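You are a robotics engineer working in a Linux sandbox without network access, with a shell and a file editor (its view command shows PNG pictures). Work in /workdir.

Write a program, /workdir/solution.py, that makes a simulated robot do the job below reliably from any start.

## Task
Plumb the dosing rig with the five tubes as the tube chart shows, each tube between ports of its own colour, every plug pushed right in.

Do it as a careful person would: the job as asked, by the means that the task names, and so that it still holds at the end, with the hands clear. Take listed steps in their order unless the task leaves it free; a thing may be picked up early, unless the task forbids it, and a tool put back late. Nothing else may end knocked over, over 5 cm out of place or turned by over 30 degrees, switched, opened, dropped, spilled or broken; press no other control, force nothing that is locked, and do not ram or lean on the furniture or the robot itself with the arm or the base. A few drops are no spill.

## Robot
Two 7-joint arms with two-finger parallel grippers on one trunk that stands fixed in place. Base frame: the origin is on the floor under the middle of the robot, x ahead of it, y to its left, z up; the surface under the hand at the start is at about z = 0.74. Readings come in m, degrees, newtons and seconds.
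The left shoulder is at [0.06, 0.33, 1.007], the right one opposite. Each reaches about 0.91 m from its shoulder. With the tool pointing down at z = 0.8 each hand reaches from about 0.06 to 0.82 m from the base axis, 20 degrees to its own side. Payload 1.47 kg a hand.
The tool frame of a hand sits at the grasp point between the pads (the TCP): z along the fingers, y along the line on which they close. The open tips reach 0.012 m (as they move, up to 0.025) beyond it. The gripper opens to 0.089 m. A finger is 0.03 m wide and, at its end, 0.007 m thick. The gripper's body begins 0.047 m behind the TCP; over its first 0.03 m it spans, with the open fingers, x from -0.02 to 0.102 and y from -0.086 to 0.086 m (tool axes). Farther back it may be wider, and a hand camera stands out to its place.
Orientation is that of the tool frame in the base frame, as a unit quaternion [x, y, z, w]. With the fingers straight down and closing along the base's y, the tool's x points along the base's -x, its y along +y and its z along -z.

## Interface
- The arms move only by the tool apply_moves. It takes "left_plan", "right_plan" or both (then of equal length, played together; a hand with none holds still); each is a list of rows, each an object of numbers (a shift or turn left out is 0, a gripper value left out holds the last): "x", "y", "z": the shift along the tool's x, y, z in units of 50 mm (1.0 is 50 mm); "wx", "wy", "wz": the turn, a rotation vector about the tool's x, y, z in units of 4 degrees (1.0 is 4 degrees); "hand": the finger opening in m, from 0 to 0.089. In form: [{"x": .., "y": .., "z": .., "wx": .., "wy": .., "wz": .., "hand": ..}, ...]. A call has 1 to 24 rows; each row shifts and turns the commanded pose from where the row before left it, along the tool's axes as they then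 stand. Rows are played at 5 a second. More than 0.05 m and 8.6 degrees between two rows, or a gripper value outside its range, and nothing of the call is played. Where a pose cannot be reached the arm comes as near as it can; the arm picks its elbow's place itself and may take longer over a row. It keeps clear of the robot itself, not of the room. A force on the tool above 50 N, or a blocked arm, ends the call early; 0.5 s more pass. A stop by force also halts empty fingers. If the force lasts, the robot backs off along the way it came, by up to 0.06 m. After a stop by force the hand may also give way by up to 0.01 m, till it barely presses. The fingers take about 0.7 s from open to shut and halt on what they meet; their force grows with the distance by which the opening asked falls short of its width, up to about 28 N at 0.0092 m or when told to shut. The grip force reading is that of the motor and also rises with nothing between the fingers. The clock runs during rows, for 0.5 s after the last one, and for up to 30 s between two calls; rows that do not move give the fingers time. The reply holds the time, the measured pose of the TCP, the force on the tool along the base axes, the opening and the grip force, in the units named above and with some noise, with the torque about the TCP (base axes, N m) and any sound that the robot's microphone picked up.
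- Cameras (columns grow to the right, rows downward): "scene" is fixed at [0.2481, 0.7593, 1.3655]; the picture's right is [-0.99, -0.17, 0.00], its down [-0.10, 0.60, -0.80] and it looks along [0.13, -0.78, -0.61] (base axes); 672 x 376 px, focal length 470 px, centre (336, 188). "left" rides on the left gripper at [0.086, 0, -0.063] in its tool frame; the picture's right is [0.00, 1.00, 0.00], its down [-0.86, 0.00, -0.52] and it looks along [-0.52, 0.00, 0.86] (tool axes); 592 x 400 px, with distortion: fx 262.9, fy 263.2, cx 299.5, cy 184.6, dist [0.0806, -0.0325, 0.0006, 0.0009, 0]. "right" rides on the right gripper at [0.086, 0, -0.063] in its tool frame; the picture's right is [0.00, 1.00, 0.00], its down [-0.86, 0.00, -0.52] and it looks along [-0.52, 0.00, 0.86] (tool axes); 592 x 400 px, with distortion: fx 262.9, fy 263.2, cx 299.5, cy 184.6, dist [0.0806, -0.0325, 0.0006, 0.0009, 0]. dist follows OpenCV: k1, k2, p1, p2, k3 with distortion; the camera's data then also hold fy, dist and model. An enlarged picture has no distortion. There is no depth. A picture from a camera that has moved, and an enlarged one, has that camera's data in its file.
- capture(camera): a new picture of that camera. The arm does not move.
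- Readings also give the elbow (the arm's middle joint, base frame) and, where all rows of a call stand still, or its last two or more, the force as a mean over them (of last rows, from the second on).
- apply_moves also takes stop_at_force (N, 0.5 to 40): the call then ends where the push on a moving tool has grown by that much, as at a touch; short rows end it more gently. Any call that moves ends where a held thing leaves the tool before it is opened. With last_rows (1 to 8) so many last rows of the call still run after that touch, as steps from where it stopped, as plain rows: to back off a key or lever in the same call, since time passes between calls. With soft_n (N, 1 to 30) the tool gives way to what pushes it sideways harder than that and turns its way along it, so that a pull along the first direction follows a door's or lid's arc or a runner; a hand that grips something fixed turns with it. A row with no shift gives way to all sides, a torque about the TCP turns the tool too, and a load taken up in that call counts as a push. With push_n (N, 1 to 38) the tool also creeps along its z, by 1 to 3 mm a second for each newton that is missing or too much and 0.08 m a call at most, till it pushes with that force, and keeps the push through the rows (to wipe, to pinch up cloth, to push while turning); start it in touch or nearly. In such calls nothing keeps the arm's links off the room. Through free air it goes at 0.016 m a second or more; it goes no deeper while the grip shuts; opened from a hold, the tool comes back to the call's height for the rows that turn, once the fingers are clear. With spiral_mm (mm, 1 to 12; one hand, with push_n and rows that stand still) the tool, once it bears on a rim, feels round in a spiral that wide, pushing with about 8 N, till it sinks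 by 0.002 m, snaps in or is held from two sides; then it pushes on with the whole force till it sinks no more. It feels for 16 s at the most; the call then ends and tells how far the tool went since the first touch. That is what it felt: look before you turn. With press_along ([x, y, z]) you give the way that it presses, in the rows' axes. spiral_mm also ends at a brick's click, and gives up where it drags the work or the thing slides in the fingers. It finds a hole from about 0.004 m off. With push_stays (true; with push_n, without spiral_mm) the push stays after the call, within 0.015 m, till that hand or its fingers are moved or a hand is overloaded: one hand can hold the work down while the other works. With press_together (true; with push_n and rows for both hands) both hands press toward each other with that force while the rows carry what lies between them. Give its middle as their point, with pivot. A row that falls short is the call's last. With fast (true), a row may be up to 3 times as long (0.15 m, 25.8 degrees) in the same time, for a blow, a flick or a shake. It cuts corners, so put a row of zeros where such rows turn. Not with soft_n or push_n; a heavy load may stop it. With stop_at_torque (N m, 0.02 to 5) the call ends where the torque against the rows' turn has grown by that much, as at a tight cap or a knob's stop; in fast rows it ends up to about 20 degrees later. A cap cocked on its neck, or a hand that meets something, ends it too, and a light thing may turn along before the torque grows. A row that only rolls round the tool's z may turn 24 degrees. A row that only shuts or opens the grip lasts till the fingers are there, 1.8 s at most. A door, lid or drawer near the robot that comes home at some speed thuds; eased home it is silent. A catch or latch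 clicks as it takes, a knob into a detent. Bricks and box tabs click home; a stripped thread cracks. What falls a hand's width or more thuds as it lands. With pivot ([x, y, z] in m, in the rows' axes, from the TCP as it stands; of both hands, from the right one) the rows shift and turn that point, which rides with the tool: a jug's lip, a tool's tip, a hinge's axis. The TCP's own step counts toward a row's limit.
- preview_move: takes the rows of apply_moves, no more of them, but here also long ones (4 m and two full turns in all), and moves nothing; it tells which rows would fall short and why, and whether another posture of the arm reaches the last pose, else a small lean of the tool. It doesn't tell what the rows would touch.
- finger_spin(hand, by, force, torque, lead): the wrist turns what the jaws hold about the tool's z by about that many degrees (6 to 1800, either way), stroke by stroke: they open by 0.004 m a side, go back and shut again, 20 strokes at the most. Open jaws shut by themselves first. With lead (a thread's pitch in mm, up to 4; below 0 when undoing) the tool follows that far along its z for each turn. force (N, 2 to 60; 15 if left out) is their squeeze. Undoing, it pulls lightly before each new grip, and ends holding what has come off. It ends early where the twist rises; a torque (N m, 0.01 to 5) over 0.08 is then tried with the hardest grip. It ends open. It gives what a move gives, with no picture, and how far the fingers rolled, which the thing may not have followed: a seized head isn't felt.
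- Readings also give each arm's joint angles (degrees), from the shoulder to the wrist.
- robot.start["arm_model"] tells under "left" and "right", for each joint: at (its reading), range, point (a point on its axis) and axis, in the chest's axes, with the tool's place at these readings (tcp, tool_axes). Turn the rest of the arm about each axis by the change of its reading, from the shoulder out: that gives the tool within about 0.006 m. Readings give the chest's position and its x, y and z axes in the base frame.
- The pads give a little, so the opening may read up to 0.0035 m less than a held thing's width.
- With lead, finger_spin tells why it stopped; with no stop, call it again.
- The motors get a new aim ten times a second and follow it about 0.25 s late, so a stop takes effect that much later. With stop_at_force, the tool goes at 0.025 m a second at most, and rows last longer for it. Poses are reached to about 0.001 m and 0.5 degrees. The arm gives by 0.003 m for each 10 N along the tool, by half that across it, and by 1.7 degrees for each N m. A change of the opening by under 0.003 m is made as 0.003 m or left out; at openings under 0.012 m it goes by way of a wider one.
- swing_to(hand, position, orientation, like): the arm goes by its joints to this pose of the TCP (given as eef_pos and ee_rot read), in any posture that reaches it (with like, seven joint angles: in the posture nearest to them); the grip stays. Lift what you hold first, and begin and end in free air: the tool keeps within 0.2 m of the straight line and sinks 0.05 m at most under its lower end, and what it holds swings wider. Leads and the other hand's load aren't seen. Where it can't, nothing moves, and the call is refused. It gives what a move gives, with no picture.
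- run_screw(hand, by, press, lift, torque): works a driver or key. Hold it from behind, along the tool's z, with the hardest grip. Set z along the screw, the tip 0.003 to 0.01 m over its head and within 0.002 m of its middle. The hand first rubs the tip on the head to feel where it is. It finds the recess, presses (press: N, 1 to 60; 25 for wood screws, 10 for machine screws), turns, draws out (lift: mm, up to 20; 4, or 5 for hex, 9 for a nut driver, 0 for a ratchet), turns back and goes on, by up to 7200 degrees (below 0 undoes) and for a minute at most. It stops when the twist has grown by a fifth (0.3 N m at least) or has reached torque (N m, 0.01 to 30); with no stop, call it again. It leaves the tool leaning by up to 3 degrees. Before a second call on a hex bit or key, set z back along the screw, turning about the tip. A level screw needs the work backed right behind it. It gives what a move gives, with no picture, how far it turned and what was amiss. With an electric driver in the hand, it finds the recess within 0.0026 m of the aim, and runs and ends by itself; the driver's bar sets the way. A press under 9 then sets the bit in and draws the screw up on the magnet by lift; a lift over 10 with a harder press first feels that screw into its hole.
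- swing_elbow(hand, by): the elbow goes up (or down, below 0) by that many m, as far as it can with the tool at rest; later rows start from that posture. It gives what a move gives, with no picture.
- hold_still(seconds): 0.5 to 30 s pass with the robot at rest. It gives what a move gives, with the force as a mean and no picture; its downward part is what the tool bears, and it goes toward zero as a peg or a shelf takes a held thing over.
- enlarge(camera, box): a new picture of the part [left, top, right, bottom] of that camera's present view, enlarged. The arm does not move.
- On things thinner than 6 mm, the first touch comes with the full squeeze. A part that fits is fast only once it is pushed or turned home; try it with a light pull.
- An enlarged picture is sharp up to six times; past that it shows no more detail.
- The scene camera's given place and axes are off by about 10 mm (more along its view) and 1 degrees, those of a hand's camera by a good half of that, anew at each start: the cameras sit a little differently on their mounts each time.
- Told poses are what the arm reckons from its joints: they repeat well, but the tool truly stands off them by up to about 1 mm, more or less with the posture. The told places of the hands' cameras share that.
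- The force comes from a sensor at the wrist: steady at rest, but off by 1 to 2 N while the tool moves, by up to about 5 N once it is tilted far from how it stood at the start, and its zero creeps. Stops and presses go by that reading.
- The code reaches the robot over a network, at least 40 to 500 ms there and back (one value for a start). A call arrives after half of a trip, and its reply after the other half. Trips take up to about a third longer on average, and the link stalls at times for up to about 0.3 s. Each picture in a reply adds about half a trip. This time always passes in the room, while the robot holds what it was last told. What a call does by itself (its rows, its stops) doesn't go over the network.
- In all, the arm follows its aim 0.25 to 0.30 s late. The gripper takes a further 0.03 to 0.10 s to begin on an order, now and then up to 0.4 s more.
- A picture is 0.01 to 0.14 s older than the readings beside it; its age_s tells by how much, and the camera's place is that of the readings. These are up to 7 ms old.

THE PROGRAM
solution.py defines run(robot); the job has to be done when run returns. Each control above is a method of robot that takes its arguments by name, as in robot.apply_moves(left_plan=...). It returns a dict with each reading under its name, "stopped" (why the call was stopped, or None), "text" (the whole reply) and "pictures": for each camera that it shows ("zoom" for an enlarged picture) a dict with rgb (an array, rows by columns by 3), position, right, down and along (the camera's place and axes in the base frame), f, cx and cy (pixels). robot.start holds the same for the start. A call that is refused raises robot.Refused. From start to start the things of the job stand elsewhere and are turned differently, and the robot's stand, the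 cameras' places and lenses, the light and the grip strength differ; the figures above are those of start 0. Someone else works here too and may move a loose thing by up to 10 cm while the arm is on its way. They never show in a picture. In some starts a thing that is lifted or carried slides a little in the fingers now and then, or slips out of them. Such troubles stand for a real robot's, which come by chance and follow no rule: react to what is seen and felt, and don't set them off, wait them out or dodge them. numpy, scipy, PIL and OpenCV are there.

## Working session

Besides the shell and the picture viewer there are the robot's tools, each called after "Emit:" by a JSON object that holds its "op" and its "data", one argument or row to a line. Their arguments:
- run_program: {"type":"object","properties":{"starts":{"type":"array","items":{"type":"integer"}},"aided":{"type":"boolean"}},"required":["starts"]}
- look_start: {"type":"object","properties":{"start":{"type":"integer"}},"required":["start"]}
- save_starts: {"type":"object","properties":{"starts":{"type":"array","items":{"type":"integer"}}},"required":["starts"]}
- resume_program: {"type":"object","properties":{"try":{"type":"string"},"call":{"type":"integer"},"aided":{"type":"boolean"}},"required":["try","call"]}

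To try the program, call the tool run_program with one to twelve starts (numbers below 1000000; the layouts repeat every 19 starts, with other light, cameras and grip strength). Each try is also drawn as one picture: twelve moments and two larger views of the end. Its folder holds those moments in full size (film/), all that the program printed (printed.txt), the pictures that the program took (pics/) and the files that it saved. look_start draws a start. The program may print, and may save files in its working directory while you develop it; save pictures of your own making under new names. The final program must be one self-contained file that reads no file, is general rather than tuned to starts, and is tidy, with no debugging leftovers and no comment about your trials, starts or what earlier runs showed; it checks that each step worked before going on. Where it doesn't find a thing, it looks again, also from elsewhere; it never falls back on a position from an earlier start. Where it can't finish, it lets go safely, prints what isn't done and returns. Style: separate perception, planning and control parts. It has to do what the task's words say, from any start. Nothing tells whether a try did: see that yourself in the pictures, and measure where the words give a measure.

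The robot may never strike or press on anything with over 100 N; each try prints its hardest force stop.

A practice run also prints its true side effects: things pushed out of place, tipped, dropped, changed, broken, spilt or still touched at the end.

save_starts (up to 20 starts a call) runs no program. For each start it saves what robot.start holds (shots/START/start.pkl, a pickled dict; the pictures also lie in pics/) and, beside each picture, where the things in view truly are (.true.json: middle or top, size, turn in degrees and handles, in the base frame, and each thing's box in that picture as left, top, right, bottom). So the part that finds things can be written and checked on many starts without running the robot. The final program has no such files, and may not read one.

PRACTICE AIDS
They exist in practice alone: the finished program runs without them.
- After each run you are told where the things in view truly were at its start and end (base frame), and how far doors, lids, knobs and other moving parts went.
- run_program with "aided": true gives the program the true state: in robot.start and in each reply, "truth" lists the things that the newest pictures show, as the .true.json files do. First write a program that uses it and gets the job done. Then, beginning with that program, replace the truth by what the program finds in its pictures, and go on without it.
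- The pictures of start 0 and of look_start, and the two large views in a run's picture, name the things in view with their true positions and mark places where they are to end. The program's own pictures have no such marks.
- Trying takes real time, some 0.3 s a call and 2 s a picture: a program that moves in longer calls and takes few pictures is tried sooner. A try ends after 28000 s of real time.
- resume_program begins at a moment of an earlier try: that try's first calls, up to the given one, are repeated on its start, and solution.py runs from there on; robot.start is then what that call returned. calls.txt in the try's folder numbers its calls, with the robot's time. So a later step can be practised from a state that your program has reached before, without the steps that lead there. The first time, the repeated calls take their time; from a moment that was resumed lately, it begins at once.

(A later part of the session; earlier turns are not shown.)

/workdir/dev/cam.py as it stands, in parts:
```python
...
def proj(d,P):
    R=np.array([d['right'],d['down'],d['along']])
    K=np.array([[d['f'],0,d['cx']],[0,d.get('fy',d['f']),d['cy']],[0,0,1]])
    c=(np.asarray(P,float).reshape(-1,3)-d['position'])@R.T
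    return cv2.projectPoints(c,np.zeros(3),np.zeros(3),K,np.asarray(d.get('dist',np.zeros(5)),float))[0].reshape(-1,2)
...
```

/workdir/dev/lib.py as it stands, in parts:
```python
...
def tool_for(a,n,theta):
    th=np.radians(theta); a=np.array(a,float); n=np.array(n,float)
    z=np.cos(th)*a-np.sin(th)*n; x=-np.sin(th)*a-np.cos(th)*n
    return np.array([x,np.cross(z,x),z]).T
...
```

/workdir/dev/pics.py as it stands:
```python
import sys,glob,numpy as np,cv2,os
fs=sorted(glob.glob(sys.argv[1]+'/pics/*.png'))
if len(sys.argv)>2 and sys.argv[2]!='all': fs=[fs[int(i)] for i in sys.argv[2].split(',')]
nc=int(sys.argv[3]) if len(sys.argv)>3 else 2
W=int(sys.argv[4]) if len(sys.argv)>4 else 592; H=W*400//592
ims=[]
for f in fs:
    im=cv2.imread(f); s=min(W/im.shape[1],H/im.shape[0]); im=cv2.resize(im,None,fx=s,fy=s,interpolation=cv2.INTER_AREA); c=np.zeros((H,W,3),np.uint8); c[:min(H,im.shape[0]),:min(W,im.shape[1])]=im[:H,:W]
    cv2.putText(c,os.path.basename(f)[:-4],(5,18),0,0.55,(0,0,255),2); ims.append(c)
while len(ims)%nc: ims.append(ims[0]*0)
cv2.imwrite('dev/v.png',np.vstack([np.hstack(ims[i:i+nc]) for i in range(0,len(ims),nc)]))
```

```bash
cd /workdir; head -8 runs/007_start0/printed.txt | cut -c1-250; python3 dev/pics.py runs/007_start0 3,4,5,6,7,8
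```

```text
swing [ -10.  -37.   -6.  128.   -3.   90. -164.] [ 2.5 -0.3 -1.7 -0.1 -1.   0.2  0.9] dt 1.8 wall 1.0 [-0.8 -0.3  0. ] [ 0.33 -0.42  1.1 ] None []
swing [  61.  -34.  -29.  129.  -16.   82. -151.] [-1.   0.3  0.9  0.1  0.5 -0.1 -0.5] dt 1.2 wall 0.6 [-0.4 -0.7  0. ] [0.366 0.204 1.054] None []
swing [   8.  -29.    3.  130.    2.   79. -169.] [ 1.9  0.1 -1.4  0.  -0.9  0.   0.9] dt 1.9 wall 1.1 [ 0.1  0.  -0.1] [0.383 0.259 1.054] None []
swing [  8. -29.   3. 130.   2.  79. 101.] [-0.3 -0.1  0.2  0.   0.1 -0.1 -0. ] dt 6.3 wall 3.1 [ 0.3 -0.3  0.3] [0.383 0.259 1.054] None []
swing [  67.   14.    1.  133. -103.   70.  147.] [ 1.6  0.3 -1.4 -0.1  0.4  0.1 -0.1] dt 3.1 wall 1.9 [-0.2 -0.4 -0.1] [ 0.43 -0.06  0.93] None []
LEFT (array([ 0.4298, -0.0604,  0.9299]), array([[ 0.1733,  0.0026,  0.9849],
       [-0.0026, -1.    ,  0.0031],
       [ 0.9849, -0.0031, -0.1733]]))
```

View /workdir/dev/v.png

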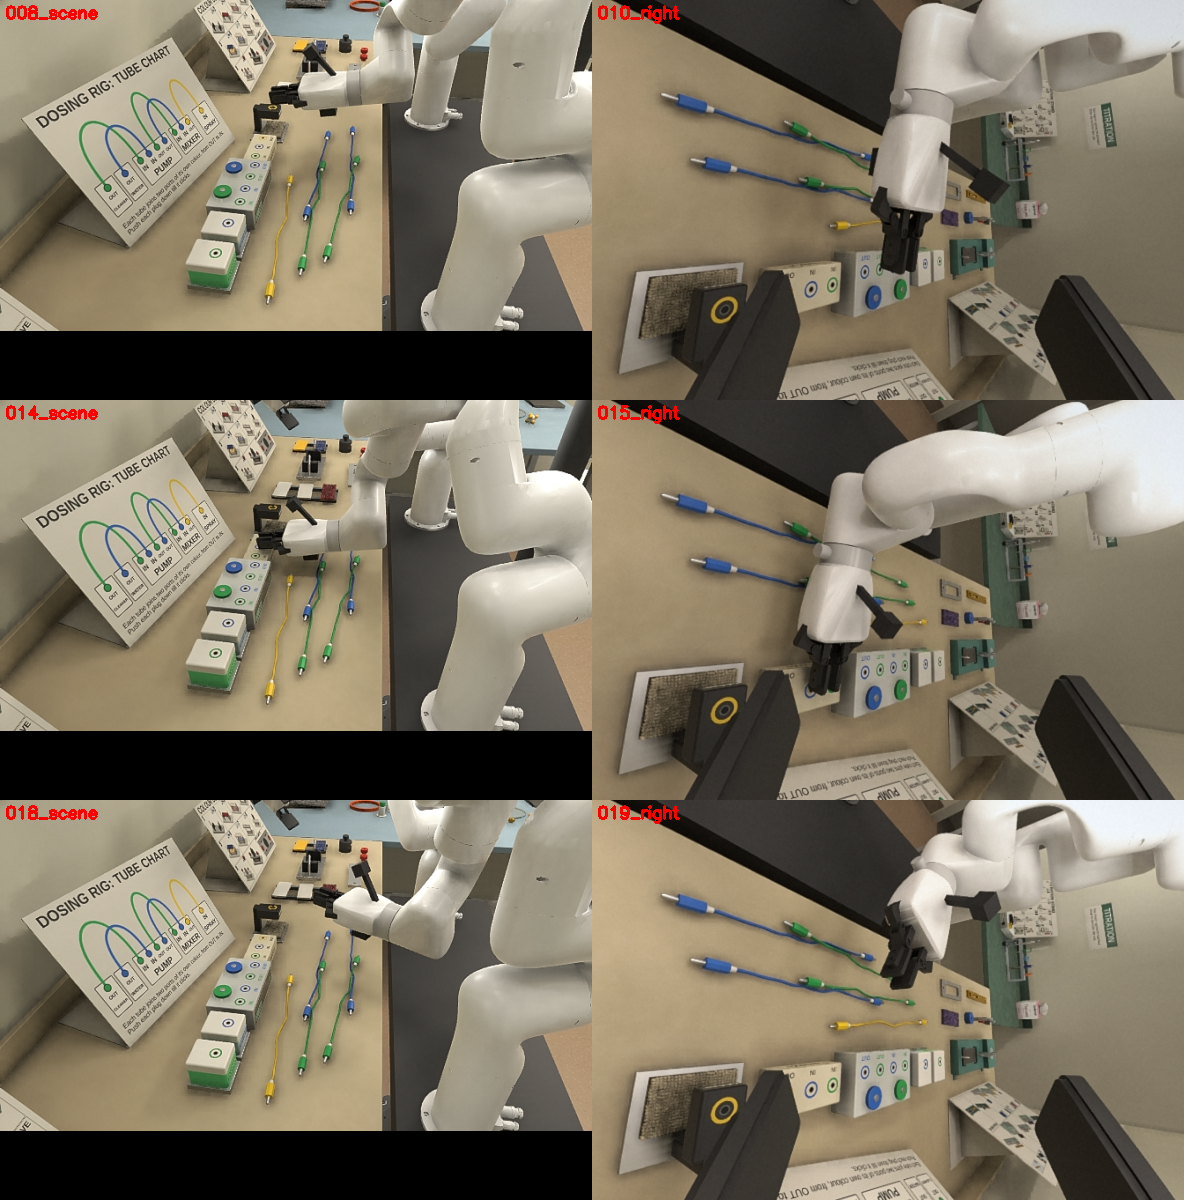

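```bash
cd /workdir; cat > dev/t5.py <<'E'
import pickle,sys,json; sys.path.insert(0,'dev')
from lib import *; from cam import *
import itertools
S=pickle.load(open('runs/007_start0/shots.pkl','rb'))
S5=pickle.load(open('runs/005_start0/shots.pkl','rb'))
boxes=[((-.015,.015),(-.0145,.0145),(-0.012,.0255)),((-.016,.016),(-.028,.028),(-0.035,0.008)),((-.02,.02),(-.062,.062),(-0.075,-.03)),((-.0375,.0375),(-.056,.056),(-0.15,-.055)),((-.055,-.03),(-.016,.016),(-0.118,-.08)),((.07,.102),(-.021,.021),(-0.085,-.047))]
def draw(d,p,R,crop,sc,shift=(0,0)):
    im=cv2.resize(d['rgb'][:,:,::-1],None,fx=sc,fy=sc,interpolation=cv2.INTER_CUBIC).copy()
    for k,bx in enumerate(boxes):
        C=np.array(list(itertools.product(*bx))); uv=(proj(d,C@R.T+p)+0.5+shift)*sc
        for i in range(8):
            for j in range(i):
                if bin(i^j).count('1')==1: cv2.line(im,tuple(uv[i].astype(int)),tuple(uv[j].astype(int)),[(0,0,255),(0,255,0),(255,0,0),(0,255,255),(255,0,255),(255,255,0)][k],1)
    return im[crop[1]*sc:crop[3]*sc,crop[0]*sc:crop[2]*sc]
R2=tool_for([0,0,-1],[-1,0,0],80)
a=draw(S[1],np.array([0.43,-0.06,0.93]),R2,(240,90,440,290),3)
R5=tool_for([0,0,-1],[-1,0,0],72); p5=np.array([0.4776,0.1627,0.8162])-R5@[-0.017,0,0.0291]
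b=draw(S5[4],p5,R5,(180,0,672,376),2)
c=np.zeros((752,600,3),np.uint8);c[:600]=a
cv2.imwrite('dev/v.png',np.hstack([c,b]))
E
python3 dev/t5.py
```

```text
(no output)
```

View /workdir/dev/v.png

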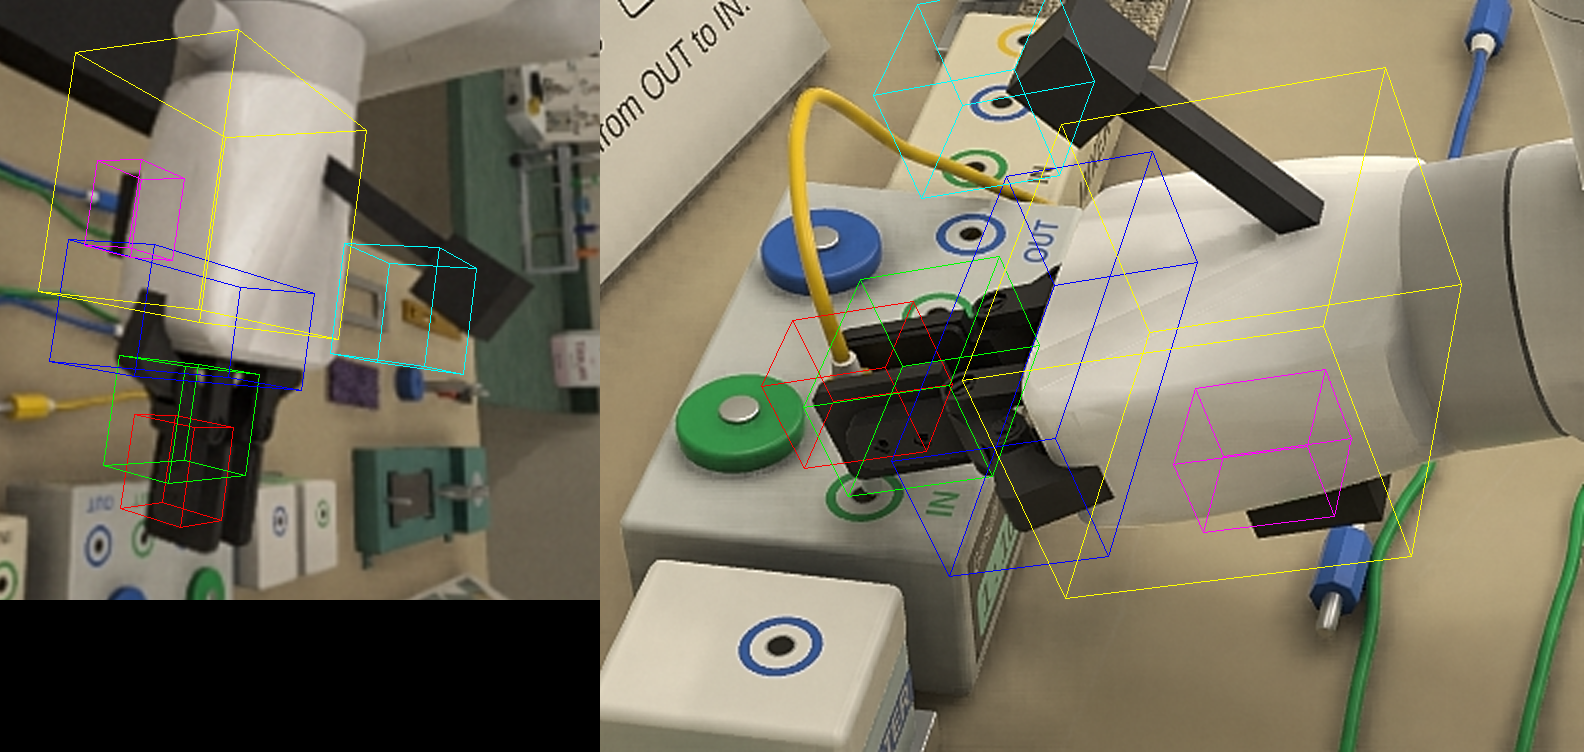

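```bash
cd /workdir; cat > dev/t6.py <<'E'
import pickle,sys,json; sys.path.insert(0,'dev')
from lib import *; from cam import *
S=pickle.load(open('runs/003_start0/shots.pkl','rb'))
print('pump',onz(S[5],[(45,66),(537,57),(490,302),(98,303)],0.7945))
print('water',onz(S[3],[(306,92),(392,92),(382,188),(305,188)],0.8037)); print('clean',onz(S[3],[(412,93),(513,92),(480,188),(395,188)],0.8037))
print('mixer',onz(S[6],[(142,98),(298,98),(298,170),(162,170)],0.778)); print('knob',onz(S[5],[(141,260),(235,260)],0.8035))
print('chart',onz(S[6],[(180,207),(590,300)],0.742),onz(S[8],[(15,250),(352,298)],0.742))
for st,uv in [(14,(560,205)),(2,(550,355)),(13,(10,275))]:
    d=pickle.load(open(f'shots/{st}/start.pkl','rb'))['pictures']['scene']; print('post',onz(d,uv,0.74))
F={'green':[],'blue':[],'yellow':[],'table':[]}
for i in range(19):
    s=pickle.load(open(f'shots/{i}/start.pkl','rb'))
    for c in ['left','right']:
        d=s['pictures'][c]; im=d['rgb'].astype(float)
        F['table'].append(np.median(im[20:150].reshape(-1,3),axis=0))
        for t in json.load(open(f'shots/{i}/pics/000_{c}.true.json'))['things']:
            if 'plug' in t['name'] and 'box' in t:
                b=t['box']
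                if b[0]<2 or b[1]<2 or b[2]>590: continue
                u,v=(b[0]+b[2])//2,(b[1]+b[3])//2; F[t['name'].split()[0]].append(im[v,u])
for k,v in F.items():
    v=np.array(v); l=np.log(v+8); a=l[:,0]-l[:,1]; b=l[:,2]-l[:,1]
    print(k,len(v),np.percentile(v,[2,50,98],axis=0).round().tolist(),'a',np.percentile(a,[0,2,50,98,100]).round(2),'b',np.percentile(b,[0,2,50,98,100]).round(2))
E
python3 dev/t6.py; python3 dev/pics.py runs/006_start0 3,4,5,7,8,9
```

```text
pump [[0.4475 0.0163 0.7945]
 [0.4452 0.1814 0.7945]
 [0.5453 0.1846 0.7945]
 [0.5454 0.0147 0.7945]]
water [[0.451  0.2045 0.8037]
 [0.4513 0.2604 0.8037]
 [0.5247 0.2664 0.8037]
 [0.5251 0.2049 0.8037]]
clean [[0.452  0.2733 0.8037]
 [0.4523 0.3361 0.8037]
 [0.5243 0.3414 0.8037]
 [0.5247 0.2766 0.8037]]
mixer [[ 0.4602 -0.1171  0.778 ]
 [ 0.4594 -0.0017  0.778 ]
 [ 0.5204 -0.0021  0.778 ]
 [ 0.5202 -0.1194  0.778 ]]
knob [[0.5183 0.0398 0.8035]
 [0.5185 0.0767 0.8035]]
chart [[ 0.5856 -0.1335  0.742 ]
 [ 0.7393  0.3896  0.742 ]] [[ 0.586  -0.1352  0.742 ]
 [ 0.6807  0.2755  0.742 ]]
post [[-0.083  -0.0252  0.74  ]]
post [[-0.0597 -0.0205  0.74  ]]
post [[-0.1164  0.0679  0.74  ]]
green 80 [[41.0, 108.0, 52.0], [60.0, 137.0, 72.0], [95.0, 197.0, 118.0]] a [-0.96 -0.94 -0.78 -0.61 -0.58] b [-0.72 -0.7  -0.58 -0.42 -0.38]
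blue 88 [[45.0, 75.0, 121.0], [68.0, 98.0, 155.0], [111.0, 148.0, 230.0]] a [-0.5  -0.5  -0.35 -0.2  -0.16] b [0.31 0.32 0.44 0.54 0.56]
yellow 59 [[168.0, 136.0, 29.0], [209.0, 167.0, 46.0], [255.0, 235.0, 99.0]] a [0.05 0.07 0.21 0.27 0.27] b [-1.49 -1.45 -1.16 -0.74 -0.73]
table 38 [[120.0, 106.0, 78.0], [152.0, 134.0, 103.0], [202.0, 186.0, 151.0]] a [0.03 0.05 0.12 0.17 0.19] b [-0.34 -0.32 -0.25 -0.16 -0.14]
```

View /workdir/dev/v.png

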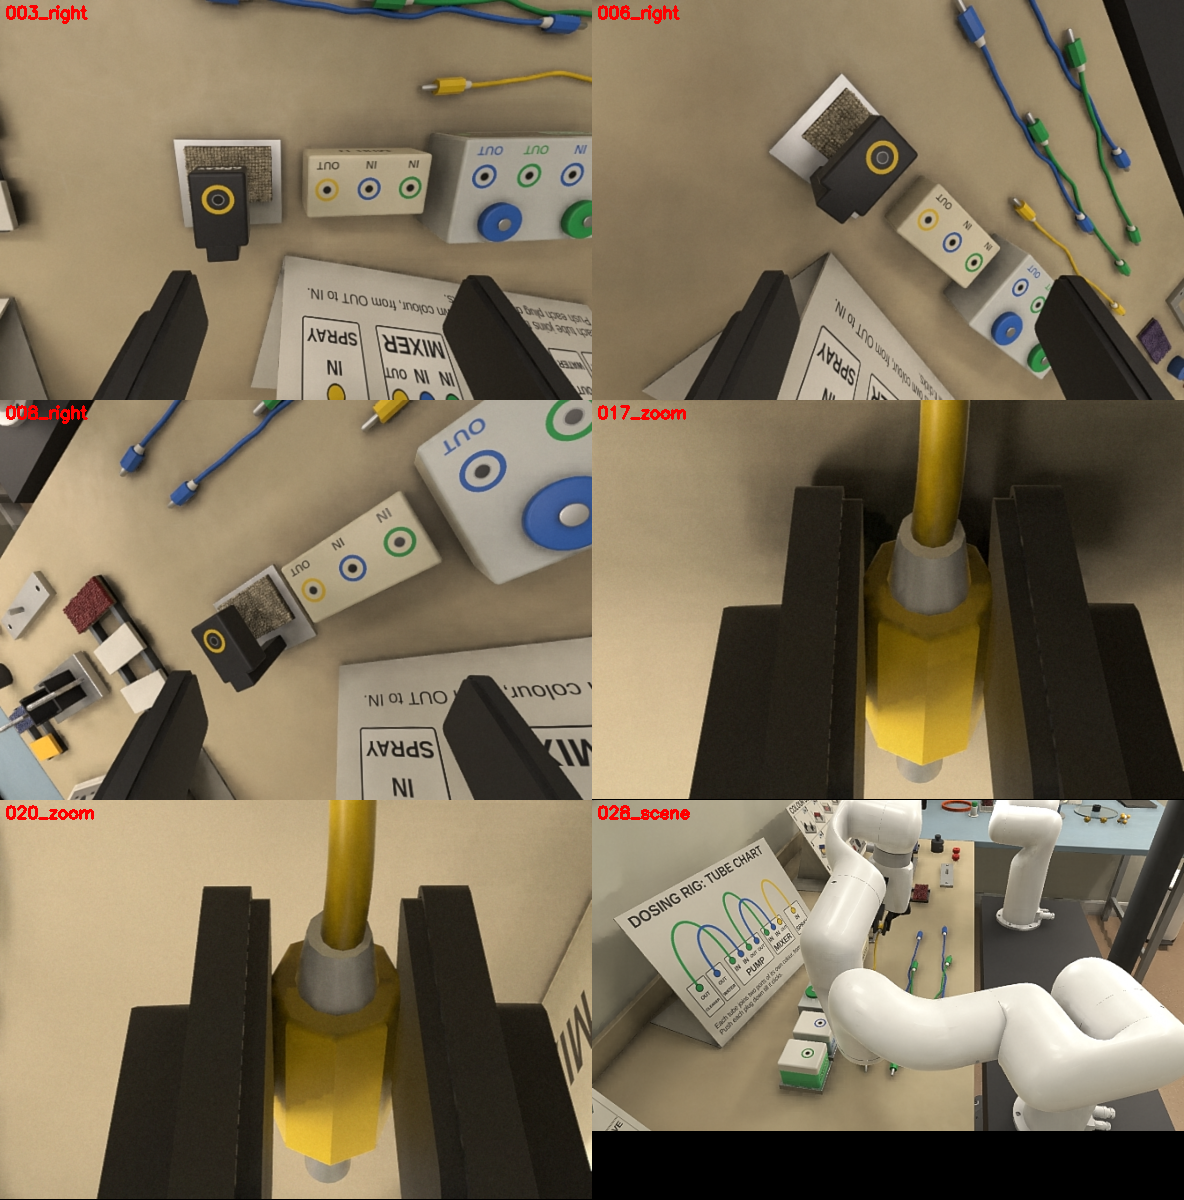

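```bash
mkdir -p /workdir/src; cd /workdir; cat > src/p0.py <<'E'
"""Plumb the dosing rig: plug five tubes into the ports that the tube chart pairs.

The program repeats one cycle until every port is filled: survey the bench with the hand
cameras, choose a loose plug and its port, grip the plug across its body, stand it upright,
aim it by sight, push it home and check that it holds.

Parts: description of the equipment, perception, planning, control, and the job itself.
Lengths are in metres and angles in radians unless a name says otherwise.
"""
import itertools
from dataclasses import dataclass, field

import cv2
import numpy as np
from scipy.ndimage import map_coordinates
from scipy.optimize import least_squares
from scipy.spatial.transform import Rotation

# ======================================================================================
# The equipment
# ======================================================================================

TABLE_Z = 0.74
UP = np.array([0.0, 0.0, 1.0])
HANDS = ("left", "right")
SIDE = {"left": 1.0, "right": -1.0}
COLOURS = ("green", "blue", "yellow")

# The rig's own frame: origin on the bench under the middle of the pump's ports, x to the
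# rig's back, y along the row toward the cleaner.
PORTS = (
    ("cleaner OUT", "green", (0.002, 0.210, 0.066)),
    ("water OUT", "blue", (0.002, 0.135, 0.066)),
    ("pump IN green", "green", (0.0, 0.063, 0.056)),
    ("pump IN blue", "blue", (0.0, 0.021, 0.056)),
    ("pump OUT green", "green", (0.0, -0.021, 0.056)),
    ("pump OUT blue", "blue", (0.0, -0.063, 0.056)),
    ("mixer IN green", "green", (0.014, -0.120, 0.040)),
    ("mixer IN blue", "blue", (0.014, -0.160, 0.040)),
    ("mixer OUT", "yellow", (0.014, -0.200, 0.040)),
    ("spray IN", "yellow", (0.004, -0.290, 0.082)),
)
PORT_NAME = [p[0] for p in PORTS]
PORT_COLOUR = [p[1] for p in PORTS]
PORT_PLACE = np.array([p[2] for p in PORTS])
CHART = ((0, 2), (1, 3), (4, 6), (5, 7), (8, 9))       # the tube chart, from OUT to IN
MATE = {a: b for pair in CHART for a, b in (pair, pair[::-1])}
RING_RADIUS = 0.0095                                    # middle of a port's coloured ring

# A plug, measured along its axis from the middle of its body toward the spigot.
BODY_HALF = 0.013
BODY_RADIUS = 0.0075
COLLAR_END = -0.021
COLLAR_RADIUS = (0.0042, 0.0032)                        # at the body, at the tube
SPIGOT_END = 0.027
SPIGOT_RADIUS = 0.00275
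TUBE_RADIUS = 0.0022
TUBE_LENGTH = 0.27


def unit(v):
    v = np.asarray(v, float)
    return v / np.maximum(np.linalg.norm(v, axis=-1, keepdims=True), 1e-12)


def turn(vector):
    """Rotation matrix (or a stack of them) of a rotation vector."""
    return Rotation.from_rotvec(vector).as_matrix()


def turn_of(matrix):
    """Rotation vector (or a stack of them) of a rotation matrix."""
    return Rotation.from_matrix(matrix).as_rotvec()


def across(axis):
    """Two unit vectors square to an axis and to each other."""
    first = unit(np.cross(axis, np.eye(3)[np.argmin(np.abs(axis))]))
    return first, np.cross(axis, first)


def angle_between(a, b):
    return float(np.arccos(np.clip(np.dot(unit(a), unit(b)), -1.0, 1.0)))

E
cat > src/p1.py <<'E'

# ======================================================================================
# Perception
# ======================================================================================

class View:
    """One picture with its camera. `mount` corrects the told place of the camera."""

    def __init__(self, picture, hand, mount=None):
        self.hand = hand
        self.rgb = np.asarray(picture["rgb"])[:, :, :3]
        self.height, self.width = self.rgb.shape[:2]
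        self.told_position = np.array(picture["position"], float)
        axes = np.array([picture["right"], picture["down"], picture["along"]], float).T
        self.told_axes = Rotation.from_matrix(axes).as_matrix()
        self.focal = np.array([picture["f"], picture.get("fy", picture["f"])], float)
        self.centre = np.array([picture["cx"], picture["cy"]], float)
        self.dist = np.array(picture.get("dist", np.zeros(5)), float)
        self._maps = {}
        self.set_mount(np.zeros(6) if mount is None else mount)

    def set_mount(self, mount):
        self.position = self.told_position + self.told_axes @ mount[:3]
        self.axes = self.told_axes @ turn(mount[3:])

    def project(self, points):
        """Pixels of base-frame points; what lies behind or far aside lands off the picture."""
        local = (np.asarray(points) - self.position) @ self.axes
        xy = np.clip(local[..., :2] / np.maximum(local[..., 2:], 1e-3), -3.0, 3.0)
        x, y = xy[..., 0], xy[..., 1]
        r2 = np.minimum(x * x + y * y, 2.2)
        k1, k2, p1, p2, k3 = self.dist
        radial = 1 + r2 * (k1 + r2 * (k2 + r2 * k3))
        u = x * radial + 2 * p1 * x * y + p2 * (r2 + 2 * x * x)
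        v = y * radial + 2 * p2 * x * y + p1 * (r2 + 2 * y * y)
        return np.stack([u, v], -1) * self.focal + self.centre

    def rays(self, pixels):
        pixels = np.asarray(pixels, float)
        flat = ((pixels - self.centre) / self.focal).reshape(-1, 1, 2)
        xy = cv2.undistortPoints(flat, np.eye(3), self.dist).reshape(-1, 2)
        return unit(np.c_[xy, np.ones(len(xy))] @ self.axes.T).reshape(pixels.shape[:-1] + (3,))

    def on_level(self, pixels, z):
        rays = self.rays(pixels)
        return self.position + rays * (z - self.position[2]) / np.minimum(rays[..., 2:], -1e-3)

    def shows(self, pixels, border=0.0):
        u, v = pixels[..., 0], pixels[..., 1]
        return ((u >= border) & (v >= border)
                & (u <= self.width - 1 - border) & (v <= self.height - 1 - border))

    def pixel_size(self, point):
        """Length that one pixel covers at a point."""
        return max(float((point - self.position) @ self.axes[:, 2]), 0.02) / self.focal[0]

    def _map(self, key, make):
        if key not in self._maps:
            self._maps[key] = make()
        return self._maps[key]

    def smooth(self):
        return self._map("smooth", lambda: cv2.GaussianBlur(self.rgb.astype(np.float32), (0, 0), 0.6))

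    def tint(self, colour):
        """How strongly each pixel has a tube colour: about 0 for the bench, 1 for a plug."""
        def make():
            r, g, b = np.moveaxis(self.smooth(), -1, 0)
            total = r + g + b + 30.0
            if colour == "green":
                return (g - 0.75 * r - 0.25 * b) / total / 0.24
            if colour == "blue":
                return ((b - r) / total + 0.09) / 0.33
            return ((np.minimum(r, g) - b) / total - 0.075) / 0.20
        return self._map(("tint", colour), make)

    def sample(self, image, pixels):
        return map_coordinates(image, [pixels[..., 1], pixels[..., 0]], order=1, mode="nearest")


def meet(origins, rays):
    """The point nearest to all of some rays."""
    planes = np.eye(3) - rays[:, :, None] * rays[:, None, :]
    return np.linalg.solve(planes.sum(0) + 1e-9 * np.eye(3), np.einsum("nij,nj->i", planes, origins))


# ---------------------------------------------------------------------------- the rig

def ring_marks(view):
    """(colour, pixel) of every coloured ring in a picture."""
    marks = []
    for colour, level in itertools.product(COLOURS, (0.25, 0.45)):
        mask = (view.tint(colour) > level).astype(np.uint8)
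        contours, tree = cv2.findContours(mask, cv2.RETR_CCOMP, cv2.CHAIN_APPROX_NONE)
        for contour, links in zip(contours, [] if tree is None else tree[0]):
            if links[3] < 0 or len(contour) < 14:
                continue
            centre, (minor, major), _ = cv2.fitEllipse(contour)
            size = major * view.pixel_size(view.on_level(centre, TABLE_Z + 0.06))
            fresh = all(c != colour or np.hypot(*(p - centre)) > 3 for c, p in marks)
            if minor > 0.45 * major and 0.012 < size < 0.028 and fresh:
                marks.append((colour, np.array(centre)))
    return marks


def rig_points(pose, local):
    """Base-frame places of rig-frame points, for a rig pose (x, y, z, yaw)."""
    return np.asarray(local) @ turn(UP * pose[3]).T + pose[:3]


def guess_rig(views):
    """The rig pose that explains most ring marks, or None if too few ports agree."""
    labels, places = [], []
    for view in views:
        for colour, pixel in ring_marks(view):
            for port in range(len(PORTS)):
                if PORT_COLOUR[port] == colour:
                    labels.append(port)
                    places.append(view.on_level(pixel, TABLE_Z + PORT_PLACE[port, 2]))
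    if not labels:
        return None
    labels, places = np.array(labels), np.array(places)
    best_score, best = 0.0, None
    for yaw in np.radians(np.arange(-40, 40.1, 1.0)):
        origins = places - PORT_PLACE[labels] @ turn(UP * yaw).T
        near = np.exp(-0.5 * (np.linalg.norm(origins[:, None] - origins, axis=-1) / 0.007) ** 2)
        scores = sum(near[:, labels == port].max(1) for port in set(labels))
        k = int(np.argmax(scores))
        if scores[k] > best_score:
            best_score, best = scores[k], np.r_[near[k] @ origins / near[k].sum(), yaw]
    return best if best_score > 5.5 else None


def measure_ring(view, port, place, reach=0.006):
    """Middle and radius of a port's ring in the level plane through `place`, or None.

    The ring is picked up along spokes from its expected middle, so part of it may be hidden.
    """
    angles = np.linspace(0, 2 * np.pi, 48, endpoint=False)
    spokes = np.c_[np.cos(angles), np.sin(angles), np.zeros(48)]
    tint = view.tint(PORT_COLOUR[port])

    def tint_at(points):
        pixels = view.project(points)
        return np.clip(view.sample(tint, pixels), -0.2, 1.0) * view.shows(pixels)

    steps = np.arange(-reach, reach + 1e-6, 0.001)
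    middles = place + np.array([(x, y, 0.0) for x in steps for y in steps])
    on, inner, outer = (tint_at(middles[:, None] + (RING_RADIUS + d) * spokes[::2])
                        for d in (0.0, -0.0032, 0.0032))
    middle = middles[np.argmax(np.clip(on - np.maximum(inner, outer), 0, 0.5).sum(1))]
    radius = RING_RADIUS
    offsets = np.linspace(-0.0034, 0.0034, 35)
    for _ in range(2):
        points = middle + (radius + offsets)[None, :, None] * spokes[:, None]
        profile = tint_at(points)
        floor = np.maximum(profile[:, :2].mean(1), profile[:, -2:].mean(1))
        peak = profile.max(1) - floor
        weight = np.clip(profile - (floor + 0.35 * peak)[:, None], 0, None)
        found = radius + (weight @ offsets) / np.maximum(weight.sum(1), 1e-9)
        good = (peak > max(0.15, 0.55 * np.percentile(peak, 85))) & view.shows(view.project(points)).all(1)
        design = np.c_[spokes[:, :2], np.ones(48)]
        for limit in (0.0012, 0.0006, 0.0004):
            if good.sum() < 20:
                return None
            fit = np.linalg.lstsq(design[good], found[good], rcond=None)[0]
            good &= np.abs(design @ fit - found) < limit
        middle, radius = middle + [fit[0], fit[1], 0.0], fit[2]
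    if good.sum() < 20 or abs(radius / RING_RADIUS - 1) > 0.12:
        return None
    return middle, radius, good.mean()

E
cat > dev/t7.py <<'E'
import pickle,sys,json,time
exec(open('src/p0.py').read()+open('src/p1.py').read())
np.set_printoptions(precision=4,suppress=True,linewidth=200)
for i in range(19):
    s=pickle.load(open(f'shots/{i}/start.pkl','rb'))
    vs=[View(s['pictures'][h],h) for h in HANDS]; t=time.time()
    pose=guess_rig(vs); print(i,None if pose is None else (pose[:3],np.degrees(pose[3]).round()),'%.2f'%(time.time()-t))
    if pose is None: continue
    for v in vs:
        P=rig_points(pose,PORT_PLACE); out=[]
        for k in range(10):
            m=measure_ring(v,k,P[k],0.009)
            out.append('     -     ' if m is None else '%4.1f,%4.1f|%3.1f'%(*((m[0]-P[k])[:2]*1000),m[1]*1000))
        print('   ',' '.join(out))
E
python3 dev/t7.py
```

```text
0 (array([0.4803, 0.1022, 0.74  ]), np.float64(1.0)) 0.10
     1.1,-2.9|9.4  0.3,-2.7|9.4 -0.3,-2.5|9.5 -0.9,-2.5|9.4 -1.3,-2.5|9.4 -1.9,-2.5|9.5 -2.6,-2.6|9.4 -3.0,-2.7|9.3 -3.4,-2.8|9.4      -     
         -           -           -       6.0,11.1|9.9  4.7, 9.2|9.9  3.4, 7.3|9.9  2.0, 4.7|9.8  0.7, 3.3|9.7 -0.5, 1.9|9.9      -     
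1 None 0.05
2 (array([0.4789, 0.0958, 0.74  ]), np.float64(-1.0)) 0.07
     2.6,-1.6|9.3      -       6.2, 0.8|9.3  7.3, 1.6|9.2  8.3, 2.4|9.2  9.4, 3.3|9.2      -           -           -           -     
         -           -      -3.3, 0.5|9.6 -2.9, 0.5|9.6 -2.5, 0.3|9.6 -2.1, 0.1|9.6 -1.5,-0.4|9.7 -1.1,-0.8|9.6 -0.7,-1.3|9.6  1.4,-2.0|9.5
3 None 0.04
4 (array([0.4748, 0.0947, 0.74  ]), np.float64(0.0)) 0.07
    -3.5,-3.0|9.4 -3.7,-2.6|9.5 -3.9,-3.0|9.5 -3.9,-3.4|9.6 -4.0,-3.8|9.6      -           -           -           -           -     
         -       1.3,-1.5|9.4  1.3,-0.6|9.5  1.3,-0.1|9.4  1.3, 0.4|9.5  1.2, 0.9|9.5  1.1, 1.4|9.4  1.1, 1.8|9.4  1.0, 2.1|9.4  2.0, 4.3|9.0
5 None 0.04
6 (array([ 0.4804, -0.0475,  0.74  ]), np.float64(0.0)) 0.06
    -8.3,-7.7|9.1 -7.4,-5.4|9.1 -6.3,-3.1|9.1 -5.9,-1.8|9.1 -5.5,-0.7|9.2 -5.1, 0.7|9.1 -4.6, 2.2|9.1 -4.2, 3.4|8.9 -3.6, 4.5|9.1      -     
         -       1.7, 2.8|9.7  1.5, 1.5|9.7  1.5, 0.9|9.6  1.4, 0.2|9.6  1.3,-0.4|9.6  1.2,-1.2|9.6  1.2,-1.7|9.5  1.1,-2.2|9.6      -     
7 None 0.04
8 (array([0.5261, 0.0451, 0.74  ]), np.float64(1.0)) 0.06
     8.6, 6.7|9.6  8.0, 5.3|9.5  7.4, 3.9|9.6  7.0, 3.4|9.6  6.7, 2.6|9.6  6.4, 2.0|9.6  5.9, 1.4|9.4  5.7, 0.9|9.3  5.3, 0.5|9.4      -     
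     0.8,-2.8|9.3  0.2,-2.0|9.3 -0.3,-1.2|9.4 -0.6,-0.8|9.4 -1.0,-0.4|9.4 -1.4,-0.2|9.4 -1.9, 0.0|9.4 -2.2, 0.1|9.2 -2.4, 0.4|9.4      -     
9 (array([0.6345, 0.0967, 0.74  ]), np.float64(0.0)) 0.11
    -1.3, 3.1|9.5 -0.8, 2.2|9.6 -0.5, 1.3|9.5 -0.2, 0.9|9.6 -0.0, 0.5|9.6  0.2, 0.0|9.6  0.3,-0.1|9.3  0.8,-0.6|9.2  1.1,-0.9|9.5      -     
         -           -           -           -           -           -           -           -      -1.2,-8.9|9.2      -     
10 None 0.05
11 (array([0.6292, 0.0897, 0.74  ]), np.float64(-1.0)) 0.11
    -1.2, 6.8|10.0 -0.8, 3.1|10.0 -0.7, 0.1|9.9 -0.4,-1.7|9.9 -0.2,-3.4|9.9  0.2,-5.1|9.9  0.7,-6.3|9.8  1.1,-7.7|9.8  1.3,-9.0|9.8      -     
         -           -      -4.8,-1.7|9.2 -3.8,-0.8|9.2      -      -1.9, 0.9|9.2      -           -       1.0, 3.1|9.2      -     
12 (array([0.474 , 0.1449, 0.74  ]), np.float64(1.0)) 0.06
    -1.1, 2.4|9.6 -2.9, 1.3|9.5 -4.6, 0.2|9.7 -5.6,-0.4|9.6 -6.5,-1.1|9.7 -7.5,-1.7|9.6 -8.7,-2.9|9.6 -9.7,-3.5|9.5      -           -     
         -           -       3.4,-1.2|9.5  2.9,-1.0|9.5  2.4,-0.6|9.5  1.9,-0.3|9.5  1.4,-0.0|9.5  0.9, 0.2|9.5  0.5, 0.4|9.5 -0.1, 2.3|9.3
13 (array([0.5872, 0.0921, 0.74  ]), np.float64(0.0)) 0.10
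    -0.7, 2.5|9.7 -0.1, 1.3|9.7  0.3, 0.1|9.7  0.5,-0.5|9.6  0.9,-1.1|9.6  1.2,-1.8|9.7  1.5,-2.1|9.6  1.9,-2.6|9.5  2.3,-3.1|9.5      -     
         -           -           -           -           -           -           -           -           -           -     
14 (array([ 0.5232, -0.0075,  0.74  ]), np.float64(1.0)) 0.06
     7.8, 5.2|9.3  6.8, 6.9|9.2  6.1, 9.0|9.3  5.5,10.2|9.2      -           -           -           -           -           -     
         -       1.3,-1.0|9.5  0.6,-0.4|9.5  0.2,-0.2|9.5 -0.2,-0.0|9.5 -0.6,-0.2|9.5 -1.0,-0.9|9.5 -1.3,-1.3|9.4 -1.7,-1.7|9.6      -     
15 (array([0.5222, 0.036 , 0.74  ]), np.float64(0.0)) 0.06
         -           -           -           -           -           -           -           -           -           -     
         -      -1.4,-5.2|9.3 -1.0,-3.2|9.3 -0.7,-2.1|9.3 -0.5,-1.2|9.4 -0.3,-0.3|9.3 -0.3, 0.5|9.3 -0.1, 1.0|9.3  0.2, 1.5|9.4      -     
16 (array([ 0.523 , -0.0088,  0.74  ]), np.float64(0.0)) 0.08
     0.9, 0.3|9.5  0.4, 0.0|9.5 -0.2,-0.3|9.6 -0.5,-0.6|9.6 -0.8,-0.8|9.6 -1.1,-1.2|9.6 -1.5,-1.7|9.6 -1.8,-2.1|9.5 -2.1,-2.5|9.6      -     
         -       2.6, 2.5|9.2  3.7, 4.2|9.3  4.3, 5.2|9.3  4.8, 6.1|9.3  5.3, 6.8|9.2  6.2, 7.9|9.3      -       7.2, 9.1|9.4      -     
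17 (array([ 0.4844, -0.0037,  0.74  ]), np.float64(-3.0)) 0.06
    -7.4, 2.6|9.6 -4.0, 1.4|9.6 -1.0, 0.6|9.5  0.8, 0.2|9.5  2.6,-0.1|9.5  4.4, 0.0|9.5  7.2, 0.7|9.4  8.9, 0.7|9.2 10.6, 0.9|9.3      -     
         -           -           -           -           -      -8.9, 0.3|9.7 -5.5, 0.3|9.7 -3.2,-0.2|9.6 -0.8,-0.6|9.6  6.2,-2.3|9.5
18 (array([ 0.5189, -0.01  ,  0.74  ]), np.float64(0.0)) 0.07
    -0.6, 0.9|9.4 -0.2, 0.6|9.5 -0.3, 0.3|9.5 -0.2, 0.1|9.5 -0.0,-0.1|9.5  0.2,-0.2|9.5 -0.0,-0.3|9.5  0.2,-0.6|9.3  0.4,-0.7|9.4      -     
         -           -           -           -           -           -           -           -           -           -     
```

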